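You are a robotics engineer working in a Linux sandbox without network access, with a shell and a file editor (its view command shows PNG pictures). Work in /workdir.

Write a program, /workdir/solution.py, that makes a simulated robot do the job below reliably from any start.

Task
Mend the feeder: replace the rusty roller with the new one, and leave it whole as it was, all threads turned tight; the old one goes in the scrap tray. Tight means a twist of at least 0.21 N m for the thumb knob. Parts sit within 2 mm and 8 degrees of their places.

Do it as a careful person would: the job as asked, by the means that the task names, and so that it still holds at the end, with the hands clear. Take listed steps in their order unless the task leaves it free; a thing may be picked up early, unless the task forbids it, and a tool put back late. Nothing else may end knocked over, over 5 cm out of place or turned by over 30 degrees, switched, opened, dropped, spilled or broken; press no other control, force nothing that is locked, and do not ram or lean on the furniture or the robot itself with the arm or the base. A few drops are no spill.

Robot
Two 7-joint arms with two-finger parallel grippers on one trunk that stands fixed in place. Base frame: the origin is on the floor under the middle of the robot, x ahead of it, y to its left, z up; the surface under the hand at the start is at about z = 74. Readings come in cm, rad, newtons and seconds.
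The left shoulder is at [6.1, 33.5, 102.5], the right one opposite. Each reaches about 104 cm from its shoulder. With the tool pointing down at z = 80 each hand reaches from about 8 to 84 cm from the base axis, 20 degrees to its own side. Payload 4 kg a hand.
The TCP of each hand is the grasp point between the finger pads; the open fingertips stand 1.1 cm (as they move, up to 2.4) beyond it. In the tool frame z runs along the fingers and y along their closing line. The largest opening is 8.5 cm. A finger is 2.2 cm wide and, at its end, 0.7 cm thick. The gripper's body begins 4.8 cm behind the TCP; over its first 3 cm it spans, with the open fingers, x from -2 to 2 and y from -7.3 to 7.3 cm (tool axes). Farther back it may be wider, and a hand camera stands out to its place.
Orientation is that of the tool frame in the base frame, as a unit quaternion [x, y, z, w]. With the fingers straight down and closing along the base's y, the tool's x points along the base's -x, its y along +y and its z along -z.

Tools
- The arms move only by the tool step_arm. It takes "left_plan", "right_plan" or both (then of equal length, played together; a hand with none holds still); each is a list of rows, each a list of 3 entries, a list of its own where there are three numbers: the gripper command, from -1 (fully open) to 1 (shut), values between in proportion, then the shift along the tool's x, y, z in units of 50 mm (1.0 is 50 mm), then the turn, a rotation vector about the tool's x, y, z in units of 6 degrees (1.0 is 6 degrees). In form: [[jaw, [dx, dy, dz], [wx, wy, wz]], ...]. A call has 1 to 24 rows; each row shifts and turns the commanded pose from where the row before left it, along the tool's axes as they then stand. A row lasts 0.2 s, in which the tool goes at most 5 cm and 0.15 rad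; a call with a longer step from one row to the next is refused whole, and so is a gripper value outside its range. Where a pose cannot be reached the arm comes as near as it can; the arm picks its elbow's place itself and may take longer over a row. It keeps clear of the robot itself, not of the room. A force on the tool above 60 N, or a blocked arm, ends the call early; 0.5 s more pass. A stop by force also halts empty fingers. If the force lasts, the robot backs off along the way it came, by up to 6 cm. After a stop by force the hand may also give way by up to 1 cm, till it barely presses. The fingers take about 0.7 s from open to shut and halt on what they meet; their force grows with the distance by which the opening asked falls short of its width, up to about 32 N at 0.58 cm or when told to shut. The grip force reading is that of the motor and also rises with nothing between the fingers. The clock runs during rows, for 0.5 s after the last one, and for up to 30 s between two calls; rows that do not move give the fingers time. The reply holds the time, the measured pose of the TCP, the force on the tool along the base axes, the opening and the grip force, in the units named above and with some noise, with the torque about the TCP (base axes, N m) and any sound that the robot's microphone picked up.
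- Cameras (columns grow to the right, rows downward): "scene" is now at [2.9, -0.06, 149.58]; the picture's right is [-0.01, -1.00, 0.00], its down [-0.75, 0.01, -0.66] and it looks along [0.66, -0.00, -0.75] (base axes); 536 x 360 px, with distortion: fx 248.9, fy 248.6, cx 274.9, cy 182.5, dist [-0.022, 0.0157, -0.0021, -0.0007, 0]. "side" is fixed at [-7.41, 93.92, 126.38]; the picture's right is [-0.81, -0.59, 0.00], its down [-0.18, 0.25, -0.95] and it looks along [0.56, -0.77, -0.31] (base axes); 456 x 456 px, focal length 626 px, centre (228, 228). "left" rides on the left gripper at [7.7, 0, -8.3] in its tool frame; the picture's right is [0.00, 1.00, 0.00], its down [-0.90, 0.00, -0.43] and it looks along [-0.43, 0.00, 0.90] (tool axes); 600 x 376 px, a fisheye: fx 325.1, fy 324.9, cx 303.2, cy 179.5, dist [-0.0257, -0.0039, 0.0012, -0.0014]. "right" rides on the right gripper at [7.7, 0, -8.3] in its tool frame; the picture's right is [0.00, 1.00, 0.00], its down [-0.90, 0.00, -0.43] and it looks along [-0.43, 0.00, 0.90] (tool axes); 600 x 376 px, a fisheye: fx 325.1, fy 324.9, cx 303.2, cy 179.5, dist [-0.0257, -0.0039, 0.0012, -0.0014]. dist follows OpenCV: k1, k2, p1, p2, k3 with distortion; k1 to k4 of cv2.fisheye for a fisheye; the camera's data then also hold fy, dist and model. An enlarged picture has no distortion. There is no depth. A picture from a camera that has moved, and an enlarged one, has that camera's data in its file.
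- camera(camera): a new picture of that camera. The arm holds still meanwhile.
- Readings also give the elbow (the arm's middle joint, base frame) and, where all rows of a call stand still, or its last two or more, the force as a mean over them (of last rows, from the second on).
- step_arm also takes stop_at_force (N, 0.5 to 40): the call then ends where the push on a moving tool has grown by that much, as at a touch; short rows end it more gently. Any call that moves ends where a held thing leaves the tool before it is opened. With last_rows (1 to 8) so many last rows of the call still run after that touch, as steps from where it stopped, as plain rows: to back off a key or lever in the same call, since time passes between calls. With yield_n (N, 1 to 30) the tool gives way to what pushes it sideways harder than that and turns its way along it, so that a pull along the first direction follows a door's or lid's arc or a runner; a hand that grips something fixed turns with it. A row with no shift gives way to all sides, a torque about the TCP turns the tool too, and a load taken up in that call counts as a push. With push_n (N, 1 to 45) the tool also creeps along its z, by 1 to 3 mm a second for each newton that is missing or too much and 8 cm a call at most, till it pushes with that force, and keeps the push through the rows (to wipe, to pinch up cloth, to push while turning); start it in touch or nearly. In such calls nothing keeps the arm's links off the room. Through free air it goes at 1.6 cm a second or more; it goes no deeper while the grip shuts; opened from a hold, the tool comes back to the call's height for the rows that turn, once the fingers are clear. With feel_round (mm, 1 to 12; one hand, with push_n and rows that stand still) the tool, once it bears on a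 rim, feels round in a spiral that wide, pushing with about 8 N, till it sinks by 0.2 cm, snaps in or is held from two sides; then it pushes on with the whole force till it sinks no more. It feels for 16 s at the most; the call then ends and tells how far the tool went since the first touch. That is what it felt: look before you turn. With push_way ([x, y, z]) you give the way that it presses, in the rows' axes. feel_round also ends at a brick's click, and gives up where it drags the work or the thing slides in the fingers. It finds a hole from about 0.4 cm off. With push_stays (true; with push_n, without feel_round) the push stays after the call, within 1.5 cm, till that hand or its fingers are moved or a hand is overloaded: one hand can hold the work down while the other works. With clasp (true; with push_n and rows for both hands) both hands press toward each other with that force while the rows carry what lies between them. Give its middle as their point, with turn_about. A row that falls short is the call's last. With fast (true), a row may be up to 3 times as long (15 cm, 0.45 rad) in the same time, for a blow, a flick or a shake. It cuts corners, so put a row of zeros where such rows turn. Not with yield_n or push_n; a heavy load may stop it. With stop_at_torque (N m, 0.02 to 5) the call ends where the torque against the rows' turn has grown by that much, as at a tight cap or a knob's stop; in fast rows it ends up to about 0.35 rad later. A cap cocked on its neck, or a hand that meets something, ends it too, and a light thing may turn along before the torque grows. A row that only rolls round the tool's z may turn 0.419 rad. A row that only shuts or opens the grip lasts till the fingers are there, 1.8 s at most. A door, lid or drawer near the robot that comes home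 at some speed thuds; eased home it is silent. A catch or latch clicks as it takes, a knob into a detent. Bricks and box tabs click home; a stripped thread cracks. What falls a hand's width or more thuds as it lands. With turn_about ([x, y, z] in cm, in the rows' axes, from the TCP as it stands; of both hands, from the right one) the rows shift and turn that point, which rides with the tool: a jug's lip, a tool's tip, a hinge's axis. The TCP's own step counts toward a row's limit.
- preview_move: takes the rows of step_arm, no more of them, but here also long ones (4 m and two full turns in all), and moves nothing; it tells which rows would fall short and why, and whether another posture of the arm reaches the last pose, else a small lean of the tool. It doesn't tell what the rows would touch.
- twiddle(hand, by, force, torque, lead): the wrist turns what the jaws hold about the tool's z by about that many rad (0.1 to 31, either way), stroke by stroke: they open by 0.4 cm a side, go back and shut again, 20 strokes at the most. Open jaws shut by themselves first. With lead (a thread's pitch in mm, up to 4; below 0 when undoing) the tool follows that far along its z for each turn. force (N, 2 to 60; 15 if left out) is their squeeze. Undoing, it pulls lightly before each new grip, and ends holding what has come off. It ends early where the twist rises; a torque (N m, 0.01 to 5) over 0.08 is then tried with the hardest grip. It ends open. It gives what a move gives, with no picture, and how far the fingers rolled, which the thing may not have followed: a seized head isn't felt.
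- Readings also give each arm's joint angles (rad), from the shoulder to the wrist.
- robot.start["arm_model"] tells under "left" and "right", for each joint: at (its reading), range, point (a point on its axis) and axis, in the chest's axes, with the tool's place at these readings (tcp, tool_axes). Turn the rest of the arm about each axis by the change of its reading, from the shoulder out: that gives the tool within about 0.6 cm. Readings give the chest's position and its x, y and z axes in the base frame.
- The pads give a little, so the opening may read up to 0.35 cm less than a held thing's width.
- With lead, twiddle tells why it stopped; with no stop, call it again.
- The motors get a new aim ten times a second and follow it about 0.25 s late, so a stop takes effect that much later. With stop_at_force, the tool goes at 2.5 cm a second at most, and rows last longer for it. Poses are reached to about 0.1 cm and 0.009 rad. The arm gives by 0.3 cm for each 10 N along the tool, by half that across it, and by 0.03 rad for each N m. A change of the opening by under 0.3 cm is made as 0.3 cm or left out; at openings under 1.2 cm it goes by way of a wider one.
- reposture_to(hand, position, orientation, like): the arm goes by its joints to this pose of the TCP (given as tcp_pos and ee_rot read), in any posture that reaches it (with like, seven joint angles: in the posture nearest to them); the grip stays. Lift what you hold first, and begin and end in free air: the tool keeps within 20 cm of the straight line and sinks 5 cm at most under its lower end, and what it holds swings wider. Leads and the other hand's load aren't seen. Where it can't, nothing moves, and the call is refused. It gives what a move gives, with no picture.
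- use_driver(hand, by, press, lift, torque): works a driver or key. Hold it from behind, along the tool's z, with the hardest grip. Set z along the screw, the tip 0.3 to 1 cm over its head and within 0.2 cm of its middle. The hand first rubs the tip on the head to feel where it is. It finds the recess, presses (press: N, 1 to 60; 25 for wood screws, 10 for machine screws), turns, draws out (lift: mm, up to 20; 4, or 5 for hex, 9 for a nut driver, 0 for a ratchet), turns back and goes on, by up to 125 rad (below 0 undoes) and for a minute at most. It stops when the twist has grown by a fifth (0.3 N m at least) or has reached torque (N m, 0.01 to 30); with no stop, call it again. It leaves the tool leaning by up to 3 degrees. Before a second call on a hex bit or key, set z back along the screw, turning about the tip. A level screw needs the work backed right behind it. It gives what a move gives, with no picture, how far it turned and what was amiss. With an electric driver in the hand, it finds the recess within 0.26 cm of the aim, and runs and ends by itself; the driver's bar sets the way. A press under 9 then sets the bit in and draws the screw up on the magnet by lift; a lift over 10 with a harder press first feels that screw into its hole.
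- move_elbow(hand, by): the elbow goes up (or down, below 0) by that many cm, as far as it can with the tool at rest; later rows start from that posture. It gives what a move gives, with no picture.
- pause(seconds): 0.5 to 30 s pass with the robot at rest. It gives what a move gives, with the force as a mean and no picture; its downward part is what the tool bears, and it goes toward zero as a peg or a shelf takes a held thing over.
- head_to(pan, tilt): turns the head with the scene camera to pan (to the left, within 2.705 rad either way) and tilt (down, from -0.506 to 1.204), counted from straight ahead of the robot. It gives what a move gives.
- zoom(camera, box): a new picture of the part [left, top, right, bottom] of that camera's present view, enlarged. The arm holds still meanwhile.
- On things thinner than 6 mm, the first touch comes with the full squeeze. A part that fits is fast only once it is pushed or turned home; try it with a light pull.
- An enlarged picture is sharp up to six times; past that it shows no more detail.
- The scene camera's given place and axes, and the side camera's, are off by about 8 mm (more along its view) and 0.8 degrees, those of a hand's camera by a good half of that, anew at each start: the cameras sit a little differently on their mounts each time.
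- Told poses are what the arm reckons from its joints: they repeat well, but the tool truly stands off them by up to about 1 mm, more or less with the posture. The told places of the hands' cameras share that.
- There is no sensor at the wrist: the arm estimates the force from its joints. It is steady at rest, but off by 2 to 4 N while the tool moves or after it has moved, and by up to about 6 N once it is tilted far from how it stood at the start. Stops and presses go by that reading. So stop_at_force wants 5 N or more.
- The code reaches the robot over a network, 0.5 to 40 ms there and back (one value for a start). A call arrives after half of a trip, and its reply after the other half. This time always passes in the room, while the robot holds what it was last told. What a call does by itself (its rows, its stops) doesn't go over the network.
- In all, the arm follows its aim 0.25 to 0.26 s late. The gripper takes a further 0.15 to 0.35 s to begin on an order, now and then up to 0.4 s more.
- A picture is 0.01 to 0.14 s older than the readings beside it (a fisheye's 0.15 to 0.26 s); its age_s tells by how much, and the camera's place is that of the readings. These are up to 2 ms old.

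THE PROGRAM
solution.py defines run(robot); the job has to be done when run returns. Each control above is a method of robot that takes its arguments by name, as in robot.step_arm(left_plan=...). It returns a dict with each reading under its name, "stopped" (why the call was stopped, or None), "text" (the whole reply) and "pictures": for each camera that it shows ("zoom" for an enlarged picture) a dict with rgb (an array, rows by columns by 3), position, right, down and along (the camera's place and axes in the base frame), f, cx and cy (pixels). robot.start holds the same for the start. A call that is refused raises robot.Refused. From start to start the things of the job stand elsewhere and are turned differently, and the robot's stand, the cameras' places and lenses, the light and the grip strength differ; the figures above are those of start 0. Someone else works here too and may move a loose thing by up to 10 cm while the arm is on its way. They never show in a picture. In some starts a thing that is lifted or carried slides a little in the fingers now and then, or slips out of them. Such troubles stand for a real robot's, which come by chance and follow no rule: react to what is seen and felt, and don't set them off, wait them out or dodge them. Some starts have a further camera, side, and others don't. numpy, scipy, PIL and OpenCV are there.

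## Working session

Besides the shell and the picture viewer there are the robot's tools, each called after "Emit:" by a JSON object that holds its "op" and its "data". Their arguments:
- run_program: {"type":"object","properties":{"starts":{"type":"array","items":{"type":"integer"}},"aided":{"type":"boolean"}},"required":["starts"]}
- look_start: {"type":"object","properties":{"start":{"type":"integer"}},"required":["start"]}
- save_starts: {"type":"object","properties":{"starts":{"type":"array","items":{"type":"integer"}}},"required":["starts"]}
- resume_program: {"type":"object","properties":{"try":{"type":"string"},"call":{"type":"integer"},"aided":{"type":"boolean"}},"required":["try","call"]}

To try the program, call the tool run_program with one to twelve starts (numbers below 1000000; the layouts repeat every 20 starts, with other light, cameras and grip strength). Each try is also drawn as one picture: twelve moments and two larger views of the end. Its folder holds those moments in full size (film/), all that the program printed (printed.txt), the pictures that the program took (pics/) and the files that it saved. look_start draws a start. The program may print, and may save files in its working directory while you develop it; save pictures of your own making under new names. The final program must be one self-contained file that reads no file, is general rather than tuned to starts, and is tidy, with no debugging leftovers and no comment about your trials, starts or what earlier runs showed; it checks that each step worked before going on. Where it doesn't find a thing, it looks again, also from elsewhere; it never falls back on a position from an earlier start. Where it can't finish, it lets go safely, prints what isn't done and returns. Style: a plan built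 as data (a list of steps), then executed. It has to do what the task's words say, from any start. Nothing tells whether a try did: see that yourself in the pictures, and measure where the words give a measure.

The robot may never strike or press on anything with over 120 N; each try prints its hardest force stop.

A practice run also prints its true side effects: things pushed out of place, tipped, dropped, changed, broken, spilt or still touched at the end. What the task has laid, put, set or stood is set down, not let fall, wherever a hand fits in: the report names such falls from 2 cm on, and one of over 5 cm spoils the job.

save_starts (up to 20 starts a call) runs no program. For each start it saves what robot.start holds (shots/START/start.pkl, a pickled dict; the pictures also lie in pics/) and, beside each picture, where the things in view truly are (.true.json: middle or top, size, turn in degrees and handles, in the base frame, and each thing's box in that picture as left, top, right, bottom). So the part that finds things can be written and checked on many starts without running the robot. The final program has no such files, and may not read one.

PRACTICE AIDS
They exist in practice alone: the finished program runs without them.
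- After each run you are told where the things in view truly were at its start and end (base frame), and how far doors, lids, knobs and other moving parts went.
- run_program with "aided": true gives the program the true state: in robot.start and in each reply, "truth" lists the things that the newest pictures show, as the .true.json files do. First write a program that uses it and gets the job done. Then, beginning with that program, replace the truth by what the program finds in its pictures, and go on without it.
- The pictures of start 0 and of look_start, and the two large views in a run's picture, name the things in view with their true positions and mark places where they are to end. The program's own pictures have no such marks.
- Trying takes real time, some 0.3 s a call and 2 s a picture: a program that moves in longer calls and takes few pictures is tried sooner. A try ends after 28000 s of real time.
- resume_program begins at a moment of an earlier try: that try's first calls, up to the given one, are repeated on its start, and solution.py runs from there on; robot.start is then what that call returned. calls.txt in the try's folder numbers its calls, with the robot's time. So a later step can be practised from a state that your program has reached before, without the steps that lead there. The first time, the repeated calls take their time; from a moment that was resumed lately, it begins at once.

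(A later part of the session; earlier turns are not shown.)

```bash
cd /workdir && sed -n 900,1400p core.py
```

```text
        shape, fits = part.shape, []
        if place[2] < self.table + 2:
            fits += shape.fits(view, [frame(place, rot(yaw * Z)) for yaw in part.headings()], 4, LEVEL)
        if part is not self.tray:
            fallen = [frame(place + height * Z, axes) for height in (0, 2) for axes in part.tumbles()]
            fits += shape.fits(view, fallen, 4, TUMBLED, tries=16)
        poses = []
        for pose, _ in sorted(fits, key=lambda fit: -shape.likeness(view, *fit)):
            if len(poses) < 5 and not any(part.resembles(pose, other, 0.3) for other in poses):
                turns = [spun(pose, angle) for angle in (part.headings() if part.round else [0])]
                poses.append(shape.measure(view, turns, 0.3, NEARLY_LEVEL, tries=6)[0])
        return poses

    def judge(self, part, views, pose):
        """How well a pose of the part agrees with two of the views, and the pose as the better one shows it."""
        verdicts = []
        for view in views:
            fit = part.shape.measure(view, [pose], 0.3, CLOSE)
            verdicts.append((part.shape.likeness(view, *fit) - ramp(norm(fit[0] - pose), 0.3, 1.3), view, fit[0]))
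        (first, view, pose), (second, _, _) = sorted(verdicts, key=lambda verdict: -verdict[0])[:2]
        sunk, support = self.table - part.underside(pose), self.gaps(pose[None], part.shape.points, part).min()
        return (first + 2 * second) / 3 - 0.4 * ramp(sunk, 0.2, 0.6) - 0.15 * ramp(support, 0.25, 0.6), view, pose

    def recognise(self, part, place):
        """Look closely at a place from two or three sides, and tell whether the part was found there."""
        views, poses = [], []
        for roll in itertools.islice(self.rolls, 5):
            hand = self.look(place, 16 + 1.5 * part.half[0], roll=roll)
            if not hand:
                continue
            views.append(hand.zoom(place, part.half[0] + 4))
            poses += self.suggest(part, views[-1], place)
            if len(views) > 1:
                score, view, pose = max((self.judge(part, views, pose) for pose in poses), key=lambda j: j[0])
                if score > GOOD_FIT - 0.1 * (len(views) - 2):
                    self.note(part, view, pose)
                    return True
                if len(views) > 2:
                    break
        return False

    def note(self, part, view, pose):
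        """Take a fit as the part's pose; nothing lies lower than the table."""
        sunk = max(0, self.table - part.underside(pose))
        if part.pose is not None:
            pose = min(part.alike(pose), key=lambda alike: norm(difference(alike, part.pose)[1]))
        part.pose, part.lost = frame(view.along_sight(pose[:3, 3], pose[:3, 3] + sunk * Z), pose[:3, :3]), False

    def find(self, part):
        """Look for a part whose place is not known."""
        if not part.lost:
            return
        tried = []
        for overview in self.overviews(part):
            for place in (spot[:3, 3] for spot in self.spots(overview, part)):
                if all(norm(place - other) > 1.5 for other in tried):
                    tried.append(place)
                    if self.recognise(part, place):
                        return
        raise Trouble(f'the {part.name} was not found')

    def check(self, hand, part, good=GOOD_FIT):
        """Measure a part that should be in front of the hand's camera."""
        view = hand.zoom(part.pose[:3, 3], part.half[0] + 2)
        resting = tilt(part.pose) < 0.03 and abs(part.pose[2, 3] - part.half[2] - self.table) < 0.25
        guesses = [spun(part.pose, angle) for angle in ((0, -0.1, 0.1) if part.turns else (0,))]
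        pose, quality = part.shape.measure(view, guesses, 1.2, LEVEL if resting else NEARLY_LEVEL)
        if quality < good:
            part.lost = True
            raise Trouble(f'the {part.name} is not where it was')
        self.note(part, view, pose)

    def check_grip(self, part):
        """Measure how the part lies between the fingers; it may have slid."""
        hand = part.hand
        tool = hand.pose
        view = hand.zoom((tool @ part.grip)[:3, 3], part.half[0] + 1.2)
        rolls = [0] if part.held_square() else np.arange(-3, 4) * 0.3
        slack = (0.4, 0.1, 0.4, 0.02 + np.ptp(rolls) / 8, 0.15, 0.15 if part.round else 0.02)
        pose, quality = part.shape.measure(view, [tool @ part.grip], 0.6, slack, tool[:3, :3])
        if quality < GOOD_FIT + 0.1:
            guesses = [tool @ frame(part.grip[:3, 3] + sunk * Z, rot(swing * Y) @ part.grip[:3, :3] @ rot(roll * X))
                       for sunk in (0, 0.4, 0.8) for swing in np.arange(-0.6, 0.7, 0.1) for roll in rolls]
            other = part.shape.measure(view, guesses, 1.2, slack, tool[:3, :3], tries=5)
            pose, quality = max((pose, quality), other, key=lambda fit: fit[1])
        if quality > GOOD_FIT - 0.1:
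            part.grip = part.face_up(inverse(tool) @ pose)

    # ---- picking up and setting down

    def spare_places(self, part, tilts=(0, 0.55, 1.1, 1.5, 1.85, 2.3, 2.75)):
        """Poses on bare table, near the feeder and within the reach of both hands.

        From a tilted one the part falls level, or it stays on its side and can be taken anew.
        """
        grid = plane(*WORK_AREA, self.table)
        room = self.room.copy()
        for other in self.parts + [self.tray]:
            if other is not part and other.pose is not None and not other.hand:
                room = np.minimum(room, norm(grid - other.pose[:3, 3], axis=-1) - other.half[0])
        stretch = [norm(grid - hand.shoulder + WRIST * Z, axis=-1) for hand in self.hands]
        cost = (norm(grid - self.bar.home[:3, 3], axis=-1) + 4 * (part.half[0] + 7 - room).clip(0)
                + 3 * (stretch[0] - 58).clip(0) + 3 * (42 - stretch[0]).clip(0)
                + (3 if part is self.rusty else 0.5) * (stretch[1] - 62).clip(0))
        place = grid[np.unravel_index(cost.argmin(), cost.shape)]
        poses = np.array([frame(place, rot(angle * outward(way)) @ rot(yaw * Z))
                          for angle in tilts for way in angles(24 if angle else 1) for yaw in angles(12)])
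        poses[:, 2, 3] += self.table - part.underside(poses)
        return poses

    def best_place(self, hand, part, grip, places):
        """The easiest and most level of the places for a part held like this, and the effort that it takes."""
        places = np.array(places)
        effort = self.effort(hand, places @ inverse(grip), part.opening(grip), part)
        effort += np.interp(tilt(places), (0, 0.5, 1.1, 1.5, 1.9, 2.3), (0, 4, 6, 16, 17, 40))
        return places[effort.argmin()], effort.min()

    def best_grip(self, part, places, hands):
        """The hand and grip with which the part is best taken to one of the places, if there is one."""
        (grips, costs), best = part.grips(), (np.inf, None, None)
        overhang = -min(box.gap(carry(raised(part.pose, 1), part.shape.points)).min() for box in self.feeder[:2])
        for hand in hands if overhang < 0.1 else []:
            taking = costs + self.effort(hand, part.pose @ inverse(grips), part.opening(grips), part)
            for i in np.argsort(taking)[:200]:
                if taking[i] < best[0]:
                    placing = self.best_place(hand, part, part.face_up(grips[i]), places)[1]
                    best = min(best, (taking[i] + placing + 2 * hand.parked, hand, grips[i]), key=lambda way: way[0])
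        return best[1:]

    def drag(self, part):
        """Pull a part that cannot be gripped toward the open, with shut fingers pressed on it."""
        points, ways = carry(part.pose, part.shape.points), outward(angles(24) + heading(part.pose[:3, 0]))
        room = sum(self.gaps(np.array([frame(step * way + 0.4 * Z) for way in ways]), points, part)[1:]
                   .min(0).clip(-1, 1.5) for step in (0.5, 1, 1.5, 2, 3, 4))
        shift = frame(3.5 * ways[room.argmax()])
        tips = [part.pose[:3, 3] + x * part.pose[:3, 0] for x in ((0,) if part.round else (0, -2, 2, -4, 4))]
        tips = [(*tip[:2], points[norm((points - tip)[:, :2], axis=1) < 1.4, 2].max()) for tip in tips]
        poses = np.array([frame(tip, hand_axes(yaw, lean)) @ frame(-FINGERTIP * Z) for tip in tips
                          for yaw in angles(12) for lean in (0 * Z, *0.3 * outward(angles(6)))])
        part.misses = 0
        efforts = np.array([self.effort(hand, poses, 0, part) + self.effort(hand, shift @ poses, 0, part).clip(0, 9)
                            for hand in self.hands])
        if not np.isfinite(efforts.min()):
            return
        hand, goal = self.hands[efforts.min(1).argmin()], poses[efforts.min(0).argmin()]
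        self.travel(hand, raised(goal, 3))
        hand.open(0)
        if hand.move(raised(goal, -1.5), pace=0.25, stop_at_force=5):
            hand.move(shift @ hand.pose, pace=0.3, push_n=7)
        hand.move(raised(hand.pose, 3), pace=0.6)

    def reach_round(self, hand, part, grip):
        """Bring the open fingers round the part, after a last look at it, and tell whether they got there."""
        self.travel(hand, backed(part.pose @ inverse(grip), HOVER))
        hand.open(part.opening(grip))
        self.check(hand, part)
        goal = part.pose @ inverse(grip)
        met = hand.move(backed(goal, HOVER - 1), goal, pace=0.4, stop_at_force=8)
        return not met or hand.pose[2, 3] < goal[2, 3] + 0.25

    def lift(self, part):
        hand = part.hand
        hand.move(raised(hand.pose, part.entry), pace=0.4)
        hand.move(raised(hand.pose, HOVER - part.entry), pace=1.0, rest=3)
        self.check_grip(part)

    def pick_up(self, part, places, hands):
        hand, grip = self.best_grip(part, places, hands)
        if hand is None:
            hand, grip = self.best_grip(part, self.spare_places(part), self.hands)
        if hand is None:
            self.drag(part)
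            part.lost = True
            raise Trouble(f'the {part.name} could not be gripped as it lay')
        if self.reach_round(hand, part, grip):
            hand.open(0)
            width = hand.read('grip_width')
            if abs(width + 2 * PLAY - part.opening(grip)) < 0.4 or (width > EMPTY and abs(grip[1, 2]) > 0.1):
                hand.hold(part)
                return self.lift(part)
        part.lost, part.misses = True, part.misses + 1
        raise Trouble(f'the fingers have missed the {part.name}')

    def bring(self, part, places, hands):
        """Hold the part over the best of the places and return that; if need be, take it anew from the table."""
        for _ in range(4):
            if not part.hand:
                self.find(part)
                self.pick_up(part, places, hands)
            hand = part.hand
            place, effort = self.best_place(hand, part, part.grip, places)
            if hand in hands and np.isfinite(effort) and part.held_square():
                self.travel(hand, raised(place @ inverse(part.grip), HOVER))
                self.check_grip(part)
                return place
            self.put_on_table(part)
        raise Trouble(f'the {part.name} cannot be brought to its place')

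    def release(self, part):
        hand = part.hand
        hand.let_go()
        hand.loosen()
        hand.move(backed(hand.pose, HOVER), pace=1.0, rest=3)

    def set_down(self, part, place):
        """Lower the part till it stands on its place, and let go."""
        hand = part.hand
        goal = place @ inverse(part.grip)
        hand.move(raised(goal, 3.0), pace=1.0)
        if not hand.move(raised(goal, 0.3), pace=0.4, stop_at_force=8):
            hand.move(raised(goal, -0.3), pace=0.08, stop_at_force=5)
        if hand.pose[2, 3] > goal[2, 3] + 0.4:
            self.room[norm(plane(*WORK_AREA, place[2, 3]) - place[:3, 3], axis=-1) < 4] = 0
            raise Trouble(f'something is in the way of the {part.name}')
        self.release(part)

    def put_on_table(self, part):
        hand = part.hand
        place, effort = self.best_place(hand, part, part.grip, self.spare_places(part))
        if not np.isfinite(effort):
            raise Trouble(f'the {part.name} cannot be set down as it is held')
        self.travel(hand, raised(place @ inverse(part.grip), HOVER))
        self.check_grip(part)
        self.set_down(part, place)
        part.lost = True

    def thread_on(self, part, seat):
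        """Lower the part over its pins or shaft till it sits, and let go; if it catches, lift it and aim anew."""
        hand = part.hand
        for attempt in range(4):
            goal = seat @ inverse(part.grip)
            hand.move(raised(goal, part.entry + 0.4), pace=0.5)
            hand.settle(raised(goal, part.entry + 0.1))
            options = {'yield_n': 2} if attempt % 2 else {}
            hand.move(raised(goal, -0.25), pace=0.12, stop_at_force=8 + 3 * attempt, **options)
            if hand.pose[2, 3] < goal[2, 3] + 0.25:
                return self.release(part)
            hand.move(raised(hand.pose, part.entry + 0.5), pace=0.4, rest=3)
            self.check_grip(part)
        self.put_on_table(part)
        raise Trouble(f'the {part.name} does not go on')

    # ---- the steps of the plan

    def view_bar(self, hand, guess):
        """Views of the mounted bar from near and far and from two sides, and its fit in each."""
        views, poses = [], []
        for distance, roll in ((24, 0.6), (17, 0.6), (17, 2.2), (23, 2.2)):
            if not self.look(guess[:3, 3], distance, [hand], roll):
                continue
            view = hand.zoom(guess[:3, 3], 8 if views else 10)
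            turns = np.arange(-0.15, 0.16, 0.05)
            pose, _ = self.bar.shape.measure(view, [spun(guess, turn) for turn in turns], 4, (1, 1, 1, 0.03, 0.03, 0.1))
            ends = [view.map('red', carry(end, plane(np.arange(4, 5.7, 0.2), np.arange(-1, 1.1, 0.2), 1.8))).mean()
                    for end in self.bar.alike(pose)]
            pose, quality = BAR_BESIDE_KNOB.refine(view, self.bar.alike(pose)[np.argmax(ends)], NEARLY_LEVEL,
                                                   np.eye(3), (0.15, 0.08, 0.05, 0.05))
            if quality > GOOD_FIT and max(ends) > 0.4:
                views.append(view)
                poses.append(pose)
                guess = frame((*pose[:2, 3], guess[2, 3]), rot(heading(pose[:3, 0]) * Z))
            elif not views:
                break
        return views, poses, guess

    def place_feeder(self, mounted):
        self.table = mounted[2, 3] - BAR_HEIGHT
        self.feeder = [Box(spun(mounted @ frame((x, y, 0)), turn), (-length, -(width or length), -BAR_HEIGHT),
                           (length, width or length, top), not width) for x, y, turn, length, width, top in FEEDER]
        for part in self.parts:
            part.home = mounted @ frame(part.seat)
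        for part in (self.knob, self.bar, self.rusty):
            part.pose, part.lost = part.home, False

    def feel_knob(self, hand):
        """How much higher than believed the knob's top is, by a touch with shut fingers."""
        top = frame(self.knob.home[:3, 3] + (self.knob.half[2] + FINGERTIP) * Z, hand_axes(yaw_and_lean(hand.pose)[0]))
        self.travel(hand, raised(top, 4))
        hand.open(0)
        hand.move(raised(top, 1.5), pace=1.0)
        touched = hand.move(raised(top, -1.5), pace=0.08, stop_at_force=5)
        error = hand.pose[2, 3] - top[2, 3]
        hand.move(raised(top, 4), pace=1.0)
        if not touched:
            raise Trouble('the knob was not felt')
        return error + 0.03

    def find_feeder(self, hand):
        """Views of the bar on the feeder, its fits in them, and roughly its pose."""
        for overview in self.overviews(self.bar):
            for _, spot in find_spots(overview, self.bar, self.table + BAR_HEIGHT, lambda grid: True):
                views, poses, mounted = self.view_bar(hand, spot)
                if len(views) >= 3:
                    return views, poses, mounted
        raise Trouble('the feeder was not found')

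    def survey(self):
        """Find the feeder, calibrate the cameras on its bar, and see where the table is bare."""
        right, left = self.hands
        for hand in self.hands:
            hand.open(8.5)
        scene = self.scene()
        self.leaflets = find_leaflets(scene, self.table)
        views, poses, mounted = self.find_feeder(right)
        self.place_feeder(calibrate(BAR_BESIDE_KNOB, views, poses, mounted, 1.0)[1])
        felt = raised(self.bar.home, self.feel_knob(right))
        right.mount, mounted = calibrate(BAR_BESIDE_KNOB, views, poses, felt, 1e-3)
        self.place_feeder(mounted)

        views, poses, _ = self.view_bar(left, mounted)
        if len(views) >= 3:
            left.mount = calibrate(BAR_BESIDE_KNOB, views, poses, mounted, 1e-3)[0]

        seen = self.bar.shape.slide(scene, [mounted], 4)[0]
        self.scene_mount[:3] += (mounted[:3, 3] - seen[:3, 3]) @ scene.pose[:3, :3]
        scene = self.scene()
        self.leaflets = find_leaflets(scene, self.table)
        bare = np.uint8(scene.map('wood', plane(*WORK_AREA, self.table)) > 0.5)
        bare = cv2.morphologyEx(bare, cv2.MORPH_CLOSE, np.ones((4, 4)), borderValue=0)
        self.room = cv2.distanceTransform(bare, cv2.DIST_L2, 5) * 0.25

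    def grip_on_stud(self):
        """Bring a hand round the knob with its axis on the stud's, and return it."""
        knob, hand = self.knob, self.hands[0]
        place = (*knob.home[:2, 3], knob.pose[2, 3] - 0.48 + FINGERTIP)
        goals = np.array([frame(place, hand_axes(yaw)) for yaw in angles(24)])
        goal = goals[self.effort(hand, goals, knob.width + 2 * PLAY, knob).argmin()]
        self.travel(hand, raised(goal, HOVER))
        hand.open(knob.width + 2 * PLAY)
        self.check(hand, knob)
        if not self.on_stud():
            raise Trouble('the knob is not on its stud')
        if hand.move(goal, pace=0.4, stop_at_force=8) and hand.pose[2, 3] > goal[2, 3] + 0.25:
            raise Trouble('the fingers met something on their way to the knob')
        hand.settle(goal)
        return hand

    def on_stud(self):
        shift = self.knob.pose[:3, 3] - self.knob.home[:3, 3]
        return not self.knob.hand and norm(shift[:2]) < 0.4 and shift[2] < THREAD + 0.5 and tilt(self.knob.pose) < 0.25

    def unscrew(self, knob):
        self.find(knob)
        if self.undone or not self.on_stud():
            return
        hand = self.grip_on_stud()
        start = hand.pose
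        for _ in range(6):
            self.undone = 'come off' in hand.twiddle(-1, 0.6)
            knob.pose = raised(knob.pose, hand.pose[2, 3] - start[2, 3])
            start = hand.pose
            if self.undone:
                hand.hold(knob)
                hand.play([STILL])
                return self.lift(knob)
        raise Trouble('the knob does not come off')

    def put_aside(self, part):
        self.find(part)
        place = self.bring(part, self.spare_places(part, tilts=[0]), self.hands)
        hand = part.hand
        self.set_down(part, place)
        self.check(hand, part)

    def note_shaft(self, roller):
        """The old roller's square hole shows how the shaft is turned."""
        hand = self.look(roller.home[:3, 3], 15, self.hands[:1])
        view = hand.zoom(roller.home[:3, 3], 3.5)
        pose, quality = roller.shape.measure(view, [spun(roller.home, a) for a in roller.headings()], 0.5, LEVEL)
        if quality < GOOD_FIT or norm(pose[:3, 3] - roller.home[:3, 3]) > 0.3:
            raise Trouble('the rusty roller is not seen on its shaft')
        roller.pose = self.new.home = frame(roller.home[:3, 3], rot(heading(pose[:3, 0]) * Z))

    def in_tray(self, part):
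        inside = abs(carry(inverse(self.tray.pose), part.pose[:3, 3])) < self.tray.half - (1.5, 1.5, 0)
        return not part.hand and inside.all()

    def scrap(self, part):
        self.find(self.tray)
        self.find(part)
        floor = self.tray.pose[:3, 3] * [1, 1, 0] + (self.table + TRAY_FLOOR + part.half[2]) * Z
        places = [frame(floor, rot(yaw * Z)) for yaw in angles(24)]
        if self.in_tray(part) and self.best_grip(part, places, self.hands)[0] is None:
            return
        place = self.bring(part, places, self.hands)
        hand = part.hand
        self.check(hand, self.tray, good=0.3)
        place[:2, 3] = self.tray.pose[:2, 3]
        self.set_down(part, place)
        self.check(hand, part, good=0.35)

    def mount(self, part):
        seat = raised(part.home, THREAD) if part is self.knob else part.home
        self.find(part)
        if not (self.on_stud() if part is self.knob else part.is_at(seat)):
            seat = self.bring(part, [seat] if part is self.bar else part.alike(seat), self.hands[:1])
            hand = part.hand
            self.thread_on(part, seat)
            self.check(hand, part)
            if not (self.on_stud() if part is self.knob else part.is_at(seat, 0.2)):
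                raise Trouble(f'the {part.name} is not on its seat')

    def finger_tight(self, hand):
        """Turn the knob on with the hardest grip, till the fingers slip, and return the twist that it took."""
        tool = hand.pose
        hand.open(self.knob.width + 2 * PLAY)
        hand.move(spun(tool, hand.sign * (hand.roll(tool) - 1.2)))
        idle = hand.twists(6, 6 * DEGREE).mean()
        hand.open(0)
        twist = np.sort(hand.twists(12, 11 * DEGREE))[-4:].mean() - idle
        hand.open(self.knob.width + 2 * PLAY)
        return twist

    def tighten(self, knob):
        self.mount(knob)
        hand = self.grip_on_stud()
        hand.open(0)
        hand.play([STILL] * 4, push_n=4)
        for _ in range(7):
            if hand.twiddle(1, 0.3) and self.finger_tight(hand) > TIGHT:
                break
        else:
            raise Trouble('the knob does not come tight')
        knob.pose = knob.home
        hand.move(raised(hand.pose, HOVER), pace=1.0, rest=3)
        self.check(hand, knob)
        if not knob.is_at(knob.home, 0.3):
            raise Trouble('the knob has not come down on the bar')

    def withdraw(self):
        for hand in self.hands:
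            if not hand.parked:
                self.park(hand)

    # ---- when a step goes wrong

    def back_off(self):
        """Lift any hand that is down among the things."""
        for hand in self.hands:
            if hand.parked:
                continue
            if not hand.part:
                hand.loosen()
            if self.gaps(hand.pose[None], hand.outline()).min() < 3:
                hand.move(backed(hand.pose, 3.5), pace=0.6)

    def give_up(self):
        for part in self.parts:
            if part.hand:
                self.put_on_table(part)
        self.withdraw()


Step = namedtuple('Step', 'text action part')

PLAN = [
    Step('find the feeder', Job.survey, None),
    Step('find the scrap tray', Job.find, 'tray'),
    Step('unscrew the knob', Job.unscrew, 'knob'),
    Step('put the knob aside', Job.put_aside, 'knob'),
    Step('put the bar aside', Job.put_aside, 'bar'),
    Step('see how the shaft is turned', Job.note_shaft, 'rusty'),
    Step('put the rusty roller in the scrap tray', Job.scrap, 'rusty'),
    Step('put the new roller on the shaft', Job.mount, 'new'),
    Step('put the bar back', Job.mount, 'bar'),
    Step('put the knob back and turn it tight', Job.tighten, 'knob'),
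    Step('take the hands away', Job.withdraw, None),
]
TRIES = 10


def attempt(job, action, *arguments, tries=TRIES):
    """Carry out an action, starting it over after each trouble; tell whether it got done."""
    for number in range(tries):
        try:
            if number:
                job.back_off()
            action(job, *arguments)
            return True
        except (Trouble, job.robot.Refused) as trouble:
            print(f'  {trouble}')
    return False


def run(robot):
    job = Job(robot)
    for number, step in enumerate(PLAN):
        print(step.text)
        if not attempt(job, step.action, *([getattr(job, step.part)] if step.part else [])):
            attempt(job, Job.back_off, tries=1)
            attempt(job, Job.give_up, tries=3)
            print('Not done: ' + '; '.join(left.text for left in PLAN[number:]))
            return
    print('The feeder is mended.')
```

```bash
cd /workdir && cat build.sh debug.py drops.py sm.sh lg.sh; cat dev/t8.py; ls runs | tail -30
```

```text
#!/bin/sh
cd /workdir; cat core.py debug.py $@ > solution.py; python3 -m py_compile solution.py


# ======== practice hooks ========
import time as _time, pickle as _pickle, builtins as _bi, sys as _sys
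_log = open('log.txt', 'w'); np.set_printoptions(suppress=True)
_T = {'truth': {}, 'n': 0, 'clock': 0, 'elbow': 0, 't0': _time.time()}
_NAMES = {'knob': 'thumb knob', 'bar': 'keeper bar'}
def dbg(*a):
    _log.write(' '.join(str(x) for x in a) + '\n'); _log.flush()
def print(*a):
    if str(a[0]).startswith(('Not', 'The', 'elbow')): _bi.print('%4d %5.0fs' % (_T['n'], _T['clock']), *a)
    dbg('#####', *a)
def _p(T):
    return '%s yaw %.1f tilt %.1f' % (T[:3, 3].round(2), np.degrees(heading(T[:3, 0])), np.degrees(tilt(T)))
class _Robot:
    def __init__(s, r): s.r, s.start, s.Refused = r, r.start, r.Refused
    def __getattr__(s, name):
        def f(**kw):
            try: out = getattr(s.r, name)(**kw)
            except s.r.Refused as e:
                dbg('REFUSED', name, e); raise
            _T['n'] += 1; _T['clock'] = out.get('clock', _T['clock'])
            for t in out.get('truth', []):
                if 'centre' in t: _T['truth'][t['name']] = (t, _T['n'])
            side = kw.get('hand') or ('left' if 'left_plan' in kw else 'right' if 'right_plan' in kw else None)
            if side:
                T = frame(out[side + '_tcp_pos'], Rotation.from_quat(out[side + '_ee_rot']).as_matrix()); y, l = yaw_and_lean(T)
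                _T['elbow'] = min(_T['elbow'], out['right_elbow'][1])
                extra = [x for x in out['text'].split('\n') if not x.startswith(('clock', 'left_', 'right_', 'chest', 'head pan', 'stopped', 'hardest', 'stops so', 'left joints', 'right joints'))]
                dbg(_T['n'], '%.0fs' % out['clock'], name[:7], side[0], len(kw.get(side + '_plan', [])), {k: v for k, v in kw.items() if k not in ('hand', 'left_plan', 'right_plan')} or '',
                    T[:3, 3], 'yaw %.1f' % np.degrees(y), np.degrees(l[:2]).round(1), 'F', out[side + '_ft_force'], 'w', out[side + '_grip_width'], 'g', out[side + '_gripper_force'], 'tq', out[side + '_ft_torque'][2], 'j7 %.1f' % out[side + '_joint angles'][6], 'el %.0f' % out[side + '_elbow'][1], (out['stopped'] or '')[:90], extra or '')
            else:
                dbg(_T['n'], name, kw.get('camera'))
            return out
        return f
_measure = Shape.measure
def _draw(self, view, pose, q, who):
    im = np.clip(view.rgb[..., ::-1] * (130.0 / view.wood[2]), 0, 255).astype(np.uint8).copy()
    m = self.match(view, pose, 0.04)
    if m:
        for u, w, d in zip(view.pixels(carry(pose, m.points)), m.weights, m.misses(pose)):
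            cv2.circle(im, tuple(int(c) for c in np.round(u * 16)), 18, (0, 255, 0) if w > 0.5 and abs(d) < 0.03 else (255, 0, 255), -1, cv2.LINE_AA, 4)
    cv2.putText(im, '%d %s q %.2f' % (_T['n'], who, q), (5, 50), 0, 0.9, (0, 255, 255), 2)
    cv2.imwrite('%s_%03d.jpg' % ('rec' if who == 'rec' else 'fit', _T['n']), im)
def _m(self, view, guesses, *a, **k):
    pose, q = _measure(self, view, guesses, *a, **k)
    if not _T.get('quiet'):
        dbg('     fit', self.tint, len(guesses), 'q %.2f' % q, _p(pose)); _draw(self, view, pose, q, _sys._getframe(1).f_code.co_name)
    return pose, q
Shape.measure = _m
def _truth(part, pose):
    t = _T['truth'].get(_NAMES.get(part.name, part.name))
    if t and t[1] == _T['n']:
        t = t[0]; per = 360 / (part.turns or 360)
        dbg('     ERR', part.name, (pose[:3, 3] - t['centre']).round(2), 'yaw %.1f' % ((np.degrees(heading(pose[:3, 0])) - t['yaw'] + per / 2) % per - per / 2), 'true', t['centre'], t['yaw'], 'tilt', t['tilt'])
def _wrap(name, after):
    f = getattr(Job, name)
    def g(self, *a, **k):
        out = f(self, *a, **k); after(self, out, *a); return out
    setattr(Job, name, g)
_wrap('check', lambda j, o, h, p, *a: _truth(p, p.pose))
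_wrap('find', lambda j, o, p: _truth(p, p.pose) if not p.hand else 0)
def _grip(j, o, p):
    dbg('     grip', p.grip[:3, 3].round(2), 'axis', np.degrees(p.grip[:2, 2]).round(1), 'yaw %.1f' % np.degrees(heading(p.grip[:3, 0]))); _truth(p, p.hand.pose @ p.grip)
_wrap('check_grip', _grip)
_wrap('place_feeder', lambda j, o, m: dbg('     feeder', _p(m), 'mount', j.hands[0].mount.round(3)))
_wrap('spots', lambda j, o, v, p: dbg('     spots', p.name, [s[:3, 3].round(1) for s in o]))
_wrap('finger_tight', lambda j, o, h: print('twist %.2f' % o))
_judge = Job.judge
def _j(self, part, views, pose):
    o = _judge(self, part, views, pose); _T.setdefault('jud', []).append(o); return o
Job.judge = _j
_suggest = Job.suggest
def _s(self, part, view, place):
    t0 = _time.time(); _T['quiet'] = 1; o = _suggest(self, part, view, place); _T['quiet'] = 0
    t = _T['truth'].get(_NAMES.get(part.name, part.name)); t = t[0] if t else None
    _T.setdefault('rec', []).append(dict(n=_T['n'], part=part.name, place=place, wood=view.wood, cam=view.pose, truth=t, home=self.bar.home, call=_T.get('call', 0)))
    dbg('     suggest %.1fs' % (_time.time() - t0)); _T['quiet'] = 1
    return o
Job.suggest = _s
def _rec(j, o, p, place):
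    _T['quiet'] = 0; _T['call'] = _T.get('call', 0) + 1
    t = _T['truth'].get(_NAMES.get(p.name, p.name)); jud = _T.pop('jud', None)
    if jud:
        sc, v, pose = max(jud, key=lambda x: x[0]); _draw(p.shape, v, pose, sc, 'rec')
        dbg('     REC', p.name, o, 's %.2f' % sc, _p(pose), '| true', t and (t[0]['centre'], t[0]['yaw'], t[0]['tilt'], t[1]))
_wrap('recognise', _rec)
_wrap('drag', lambda j, o, p: dbg('#####   DRAG', p.name))
_wrap('best_grip', lambda j, o, p, pl, h: dbg('     best_grip', len(pl), o[0] and (o[0].side, o[1][:3, 3].round(2), o[1][:3, 2].round(2))))
_leaf = find_leaflets
def find_leaflets(view, table):
    out = _leaf(view, table); dbg('     leaflets', [(_p(inverse(b.into)), b.low[0].round(1), b.high[0].round(1)) for b in out]); return out
_run = run
def run(robot):
    try: _run(_Robot(robot))
    finally:
        _pickle.dump(_T.get('rec'), open('rec.pkl', 'wb'))
        print('elbow min', _T['elbow'], 'real %.0f s' % (_time.time() - _T['t0']))


# ======== practice only: open the fingers in mid-carry, to exercise the recovery ========
attempt.__kwdefaults__['tries'] = 25
_D = {'rng': None, 'left': None, 'count': {}}
DROP_P, DROP_MAX, WILD = 0.8, 2, 0.5
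_hold, _play = Hand.hold, Hand.play
def _h(self, part):
    _hold(self, part)
    if _D['rng'] is None: _D['rng'] = np.random.default_rng(int(self.robot.start['left_tcp_pos'][0] * 1000 + self.robot.start['pictures']['scene']['position'][0] * 1e5) + 7)
    key = (part.name, _T.get('step'))
    _D['left'] = None
    if _D['count'].get(key, 0) < DROP_MAX and _D['rng'].random() < DROP_P:
        _D['left'], _D['key'] = int(_D['rng'].integers(9, 24)), key
Hand.hold = _h
def _pl(self, steps, **options):
    if self.part is None or _D['left'] is None or options: return _play(self, steps, **options)
    if _D['left'] >= len(steps):
        _D['left'] -= len(steps); return _play(self, steps, **options)
    k, _D['left'] = _D['left'], None
    _D['count'][_D['key']] = _D['count'].get(_D['key'], 0) + 1
    rng, jaw = _D['rng'], 1 - (self.part.width + 1.6) / 4.25
    rows = [[1.0, *s] for s in steps[:k]]
    wild = rng.random() < WILD
    if wild:
        if rows: self.reading = self.robot.step_arm(**{self.side + '_plan': rows})
        up = list(self.pose[2, :3] * 0.15); w = outward(rng.uniform(0, 6.3)) * rng.uniform(0.5, 1.3)
        rows = [[1.0, up, list(w)]] * 5 + [[jaw, *STILL]] * 4 + [[jaw, [0, 0, 0], list(-w)]] * 5
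    else:
        rows += [[jaw, *s] for s in (list(steps[k:k + 3]) + [STILL] * 3)[:4]]
    for first in range(0, len(rows), 24): self.reading = self.robot.step_arm(**{self.side + '_plan': rows[first:first + 24]})
    dbg('##### FORCED DROP', self.part.name, 'wild' if wild else '', self.pose[:3, 3])
    return _play(self, [STILL] * 2)
Hand.play = _pl
_attempt = attempt
def attempt(job, action, *a, **k):
    _T['step'] = action.__name__
    return _attempt(job, action, *a, **k)
#!/bin/sh
# sm.sh run_number : troubles of every start in a run
for d in runs/$1_start*; do echo "== $d: $(grep '^##### \(Not done\|The feeder\)' $d/log.txt | cut -c7-70)"; awk '/^[0-9]+ /{n=$1} /^#####   |^##### twist|^##### FORCED|^REFUSED/{print "  " n ":" substr($0,6)}' $d/log.txt | cut -c1-${2:-130}; done
#!/bin/sh
# lg.sh run_dir from to
awk -v a=$2 -v b=$3 '/^[0-9]+ /{n=$1} n>=a && n<=b' runs/$1/log.txt | sed 's/step_ar //; s/; the commanded pose.*//; s/{.stop_at_force.: \([0-9]*\)}/sf\1/; s/ g [0-9.]* tq [-0-9.]*//' | cut -c1-${4:-170}
# offline: single-view suggestions on recorded views
import sys, glob, pickle, time; sys.path[:0]=['/workdir','/workdir/dev']
from core import *
from io_ import load
class R: pass
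r=R(); r.start=pickle.load(open('/workdir/shots/0/start.pkl','rb'))
def job(rec):
    j=Job(r); j.place_feeder(rec['home'])
    for p in j.parts: p.lost=True
    return j
def view(d, rec, k):
    fs=sorted(glob.glob(d+'/pics/*.json'))
    for f in fs:
        p=None
        import json
        c=json.load(open(f))
        if 'position' in c and norm(np.array(c['position'])-rec['cam'][:3,3])<1.2 and np.array(c['along'])@rec['cam'][:3,2]>0.9995 and np.array(c['right'])@rec['cam'][:3,0]>0.9995:
            yield f
if __name__=='__main__':
    d='/workdir/runs/021_start50'
    print(sorted(glob.glob(d+'/pics/*'))[:8], open(d+'/calls.txt').read()[:600])
018_start29
018_start30
018_start31
018_start32
018_start33
018_start34
018_start35
018_start36
018_start38
018_start39
019_start4
020_start15
020_start21
020_start28
020_start29
020_start33
020_start34
021_start40
021_start41
021_start42
021_start43
021_start44
021_start45
021_start46
021_start47
021_start48
021_start49
021_start50
021_start51
022_start42
```

```bash
cd /workdir && cp core.py dev/core_v3.py && ./build.sh && echo ok
```

```text
ok
```

Emit:
{"op": "run_program", "data": {"starts": [34,10,44,7], "aided": true}}

```text
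start 34: the program ran to its end; ended at 779 s after 216 calls; force stops 0; side effects: none; picture: runs/023_start34/film.png
truly, at the start (base frame, cm): new roller middle [55.0, -30.6, 74.7], turned -58.0 degrees; keeper bar middle [56.3, -16.0, 81.3], turned -90.0 degrees; thumb knob middle [56.3, -20.8, 82.5], turned -90.0 degrees; rusty roller middle [56.3, -16.0, 80.1], turned -90.0 degrees; scrap tray top [58.1, 10.0, 74.4], turned -90.0 degrees; scrap tray middle [58.1, 10.0, 75.4], turned -90.0 degrees; drilled pipe middle [53.6, 32.5, 77.4], turned -90.0 degrees; clamp strap middle [64.0, 25.0, 74.5], turned -90.0 degrees; clamp strap middle [64.0, 30.5, 74.5], turned -90.0 degrees
truly, at the end (base frame, cm): new roller middle [56.3, -16.0, 80.1], turned 180.0 degrees; keeper bar middle [56.3, -16.0, 81.3], turned -90.0 degrees; thumb knob middle [56.3, -20.8, 82.5], turned 155.0 degrees; rusty roller middle [58.0, 10.1, 75.1], turned -45.0 degrees; scrap tray top [58.1, 10.0, 74.4], turned -90.0 degrees; drilled pipe middle [53.6, 32.5, 77.4], turned -90.0 degrees; vee block middle [64.1, 36.5, 75.7], turned -90.0 degrees; clamp strap middle [64.0, 30.5, 74.5], turned -90.0 degrees; vee block middle [64.1, 42.5, 75.7], turned -90.0 degrees; clamp strap middle [64.0, 25.0, 74.5], turned -90.0 degrees; scrap tray middle [58.1, 10.0, 75.4], turned -90.0 degrees
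 216   779s The feeder is mended.
 216   779s elbow min -41.61 real 576 s

start 10: the program ran to its end; ended at 688 s after 172 calls; force stops 0; side effects: none; picture: runs/023_start10/film.png
truly, at the start (base frame, cm): new roller middle [67.0, -14.7, 74.7], turned -165.0 degrees; keeper bar middle [56.3, -1.0, 81.3], turned -90.0 degrees; thumb knob middle [56.3, -5.8, 82.5], turned -90.0 degrees; rusty roller middle [56.3, -1.0, 80.1], turned -90.0 degrees; scrap tray top [46.5, 0.5, 74.4], turned -109.0 degrees; scrap tray middle [46.5, 0.5, 75.4], turned -109.0 degrees; clamp strap middle [64.0, 40.0, 74.5], turned -90.0 degrees; drilled pipe middle [53.6, 47.5, 77.4], turned -90.0 degrees; clamp strap middle [64.0, 45.5, 74.5], turned -90.0 degrees; leaflet middle [88.5, 3.4, 87.3], turned -102.0 degrees
truly, at the end (base frame, cm): new roller middle [56.3, -1.0, 80.1], turned 180.0 degrees; keeper bar middle [56.3, -1.0, 81.3], turned -90.0 degrees; thumb knob middle [56.3, -5.8, 82.5], turned -79.0 degrees; rusty roller middle [46.4, 0.6, 75.1], turned -60.0 degrees; scrap tray top [46.5, 0.5, 74.4], turned -109.0 degrees; drilled pipe middle [53.6, 47.5, 77.4], turned -90.0 degrees; clamp strap middle [64.0, 40.0, 74.5], turned -90.0 degrees; clamp strap middle [64.0, 45.5, 74.5], turned -90.0 degrees; vee block middle [64.1, 51.5, 75.7], turned -90.0 degrees; vee block middle [64.1, 57.5, 75.7], turned -90.0 degrees; scrap tray middle [46.5, 0.5, 75.4], turned -109.0 degrees
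 172   688s The feeder is mended.
 172   688s elbow min -37.82 real 536 s

start 44: the program ran to its end; ended at 701 s after 186 calls; force stops 0; side effects: none; picture: runs/023_start44/film.png
truly, at the start (base frame, cm): new roller middle [58.6, -20.7, 74.7], turned 150.0 degrees; keeper bar middle [51.3, -6.0, 81.3], turned -90.0 degrees; thumb knob middle [51.3, -10.8, 82.5], turned -90.0 degrees; rusty roller middle [51.3, -6.0, 80.1], turned -90.0 degrees; scrap tray top [53.1, 20.0, 74.4], turned -90.0 degrees; scrap tray middle [53.1, 20.0, 75.4], turned -90.0 degrees; leaflet middle [78.9, -6.6, 87.3], turned -77.0 degrees; drilled pipe middle [48.6, 42.5, 77.4], turned -90.0 degrees; clamp strap middle [59.0, 35.0, 74.5], turned -90.0 degrees
truly, at the end (base frame, cm): new roller middle [51.3, -6.0, 80.1], turned 180.0 degrees; keeper bar middle [51.3, -5.9, 81.3], turned -90.0 degrees; thumb knob middle [51.3, -10.8, 82.5], turned -92.0 degrees; rusty roller middle [53.0, 19.9, 75.1], turned -15.0 degrees; scrap tray top [53.1, 20.0, 74.4], turned -90.0 degrees; drilled pipe middle [48.6, 42.5, 77.4], turned -90.0 degrees; clamp strap middle [59.0, 35.0, 74.5], turned -90.0 degrees; clamp strap middle [59.0, 40.5, 74.5], turned -90.0 degrees; scrap tray middle [53.1, 20.0, 75.4], turned -90.0 degrees; vee block middle [59.1, 46.5, 75.7], turned -90.0 degrees; vee block middle [59.1, 52.5, 75.7], turned -90.0 degrees
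 186   701s The feeder is mended.
 186   701s elbow min -37.79 real 524 s

start 7: the program ran to its end; ended at 692 s after 177 calls; force stops 0; side effects: none; picture: runs/023_start7/film.png
truly, at the start (base frame, cm): new roller middle [56.4, -27.4, 74.7], turned -23.0 degrees; keeper bar middle [61.3, -11.0, 81.3], turned -90.0 degrees; thumb knob middle [61.3, -15.8, 82.5], turned -90.0 degrees; rusty roller middle [61.3, -11.0, 80.1], turned -90.0 degrees; scrap tray top [63.1, 15.0, 74.4], turned -90.0 degrees; scrap tray middle [63.1, 15.0, 75.4], turned -90.0 degrees; drilled pipe middle [58.6, 37.5, 77.4], turned -90.0 degrees; clamp strap middle [69.0, 30.0, 74.5], turned -90.0 degrees; clamp strap middle [69.0, 35.5, 74.5], turned -90.0 degrees; vee block middle [69.1, 41.5, 75.7], turned -90.0 degrees
truly, at the end (base frame, cm): new roller middle [61.3, -11.0, 80.1], turned -90.0 degrees; keeper bar middle [61.3, -11.0, 81.3], turned -90.0 degrees; thumb knob middle [61.3, -15.8, 82.5], turned -64.0 degrees; rusty roller middle [63.2, 15.1, 75.1], turned 180.0 degrees; scrap tray top [63.1, 15.0, 74.4], turned -90.0 degrees; drilled pipe middle [58.6, 37.5, 77.4], turned -90.0 degrees; clamp strap middle [69.0, 35.5, 74.5], turned -90.0 degrees; vee block middle [69.1, 41.5, 75.7], turned -90.0 degrees; clamp strap middle [69.0, 30.0, 74.5], turned -90.0 degrees; vee block middle [69.1, 47.5, 75.7], turned -90.0 degrees; scrap tray middle [63.1, 15.0, 75.4], turned -90.0 degrees
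 177   692s The feeder is mended.
 177   692s elbow min -40.79 real 542 s
```

```bash
cd /workdir && ./sm.sh 023 && grep -h "REC\|suggest\|spots" runs/023_*/log.txt | cut -c1-200
```

```text
== runs/023_start10: The feeder is mended.
  169: twist 0.46
== runs/023_start34: The feeder is mended.
  102:   the new roller has slipped out of the fingers
  109:   the left arm did not get there: out of reach
  125:   the new roller has slipped out of the fingers
  213: twist 0.45
== runs/023_start44: The feeder is mended.
  183: twist 0.36
== runs/023_start7: The feeder is mended.
  174: twist 0.41
     spots scrap tray [array([47. ,  0.5, 75.4])]
     suggest 0.3s
     suggest 0.3s
     REC scrap tray True s 0.91 [46.58  0.57 75.3 ] yaw 70.8 tilt 0.5 | true ([46.5, 0.5, 75.4], -109.0, 0, 33)
     spots new roller [array([ 67.5, -15. ,  74.7]), array([55.8, 48.2, 74.7]), array([22. , 48.5, 74.7])]
     suggest 1.9s
     suggest 2.9s
     REC new roller True s 0.81 [ 66.88 -14.69  74.51] yaw 105.4 tilt 0.5 | true ([67.0, -14.7, 74.7], -165.0, 0, 93)
     spots scrap tray [array([58.5, 10.2, 75.4])]
     suggest 0.3s
     suggest 0.3s
     REC scrap tray True s 0.86 [58.15  9.84 75.33] yaw 90.4 tilt 0.5 | true ([58.1, 10.0, 75.4], -90.0, 0, 34)
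     spots new roller [array([ 55. , -30.8,  74.7]), array([ 78.8, -47.8,  74.7]), array([ 22. , -48.2,  74.7])]
     suggest 2.0s
     suggest 1.9s
     REC new roller True s 0.86 [ 55.   -30.7   74.57] yaw 122.5 tilt 0.7 | true ([55.0, -30.6, 74.7], -58.0, 0, 97)
     spots new roller [array([ 59.2, -48.5,  74.7])]
     spots new roller []
     spots new roller [array([ 55. , -30.8,  74.7]), array([ 22. , -48.2,  74.7]), array([ 79. , -47.8,  74.7]), array([ 62.2, -20.8,  79.5]), array([ 63. , -10.8,  79.5]), array([60.2, -2. , 79.5])]
     suggest 1.9s
     suggest 1.8s
     REC new roller True s 0.86 [ 54.86 -30.75  74.59] yaw 121.9 tilt 0.5 | true ([54.9, -30.6, 74.7], -58.0, 0, 116)
     spots new roller [array([ 58.5, -21.2,  79.5]), array([ 62.8, -23.5,  74.7]), array([ 61.8, -48. ,  74.7]), array([ 53.5, -20.5,  79.5])]
     suggest 1.7s
     suggest 1.8s
     REC new roller True s 0.71 [ 56.47 -20.8   81.45] yaw 81.3 tilt 9.4 | true ([56.5, -20.7, 81.5], -99.0, 10, 133)
     spots scrap tray [array([54. , 20.2, 75.4])]
     suggest 0.3s
     suggest 0.3s
     REC scrap tray True s 0.95 [53.22 19.96 75.25] yaw 89.8 tilt 0.4 | true ([53.1, 20.0, 75.4], -90.0, 0, 34)
     spots new roller [array([ 58.8, -20.5,  74.7]), array([ 76.8, -49.5,  74.7]), array([50.8, 34. , 74.7])]
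     suggest 2.1s
     suggest 1.9s
     REC new roller True s 0.78 [ 58.61 -20.76  74.5 ] yaw 60.3 tilt 0.4 | true ([58.6, -20.7, 74.7], 150.0, 0, 96)
     spots scrap tray [array([63.8, 15. , 75.5])]
     suggest 0.3s
     suggest 0.3s
     REC scrap tray True s 0.86 [62.98 15.01 75.46] yaw 90.2 tilt 0.4 | true ([63.1, 15.0, 75.4], -90.0, 0, 33)
     spots new roller [array([ 56.8, -27. ,  74.8]), array([ 76. , -45.8,  74.8]), array([72.2, -6. , 74.8])]
     suggest 1.8s
     suggest 2.7s
     REC new roller True s 0.80 [ 56.35 -27.34  74.66] yaw 66.9 tilt 0.9 | true ([56.4, -27.4, 74.7], -23.0, 0, 95)
```

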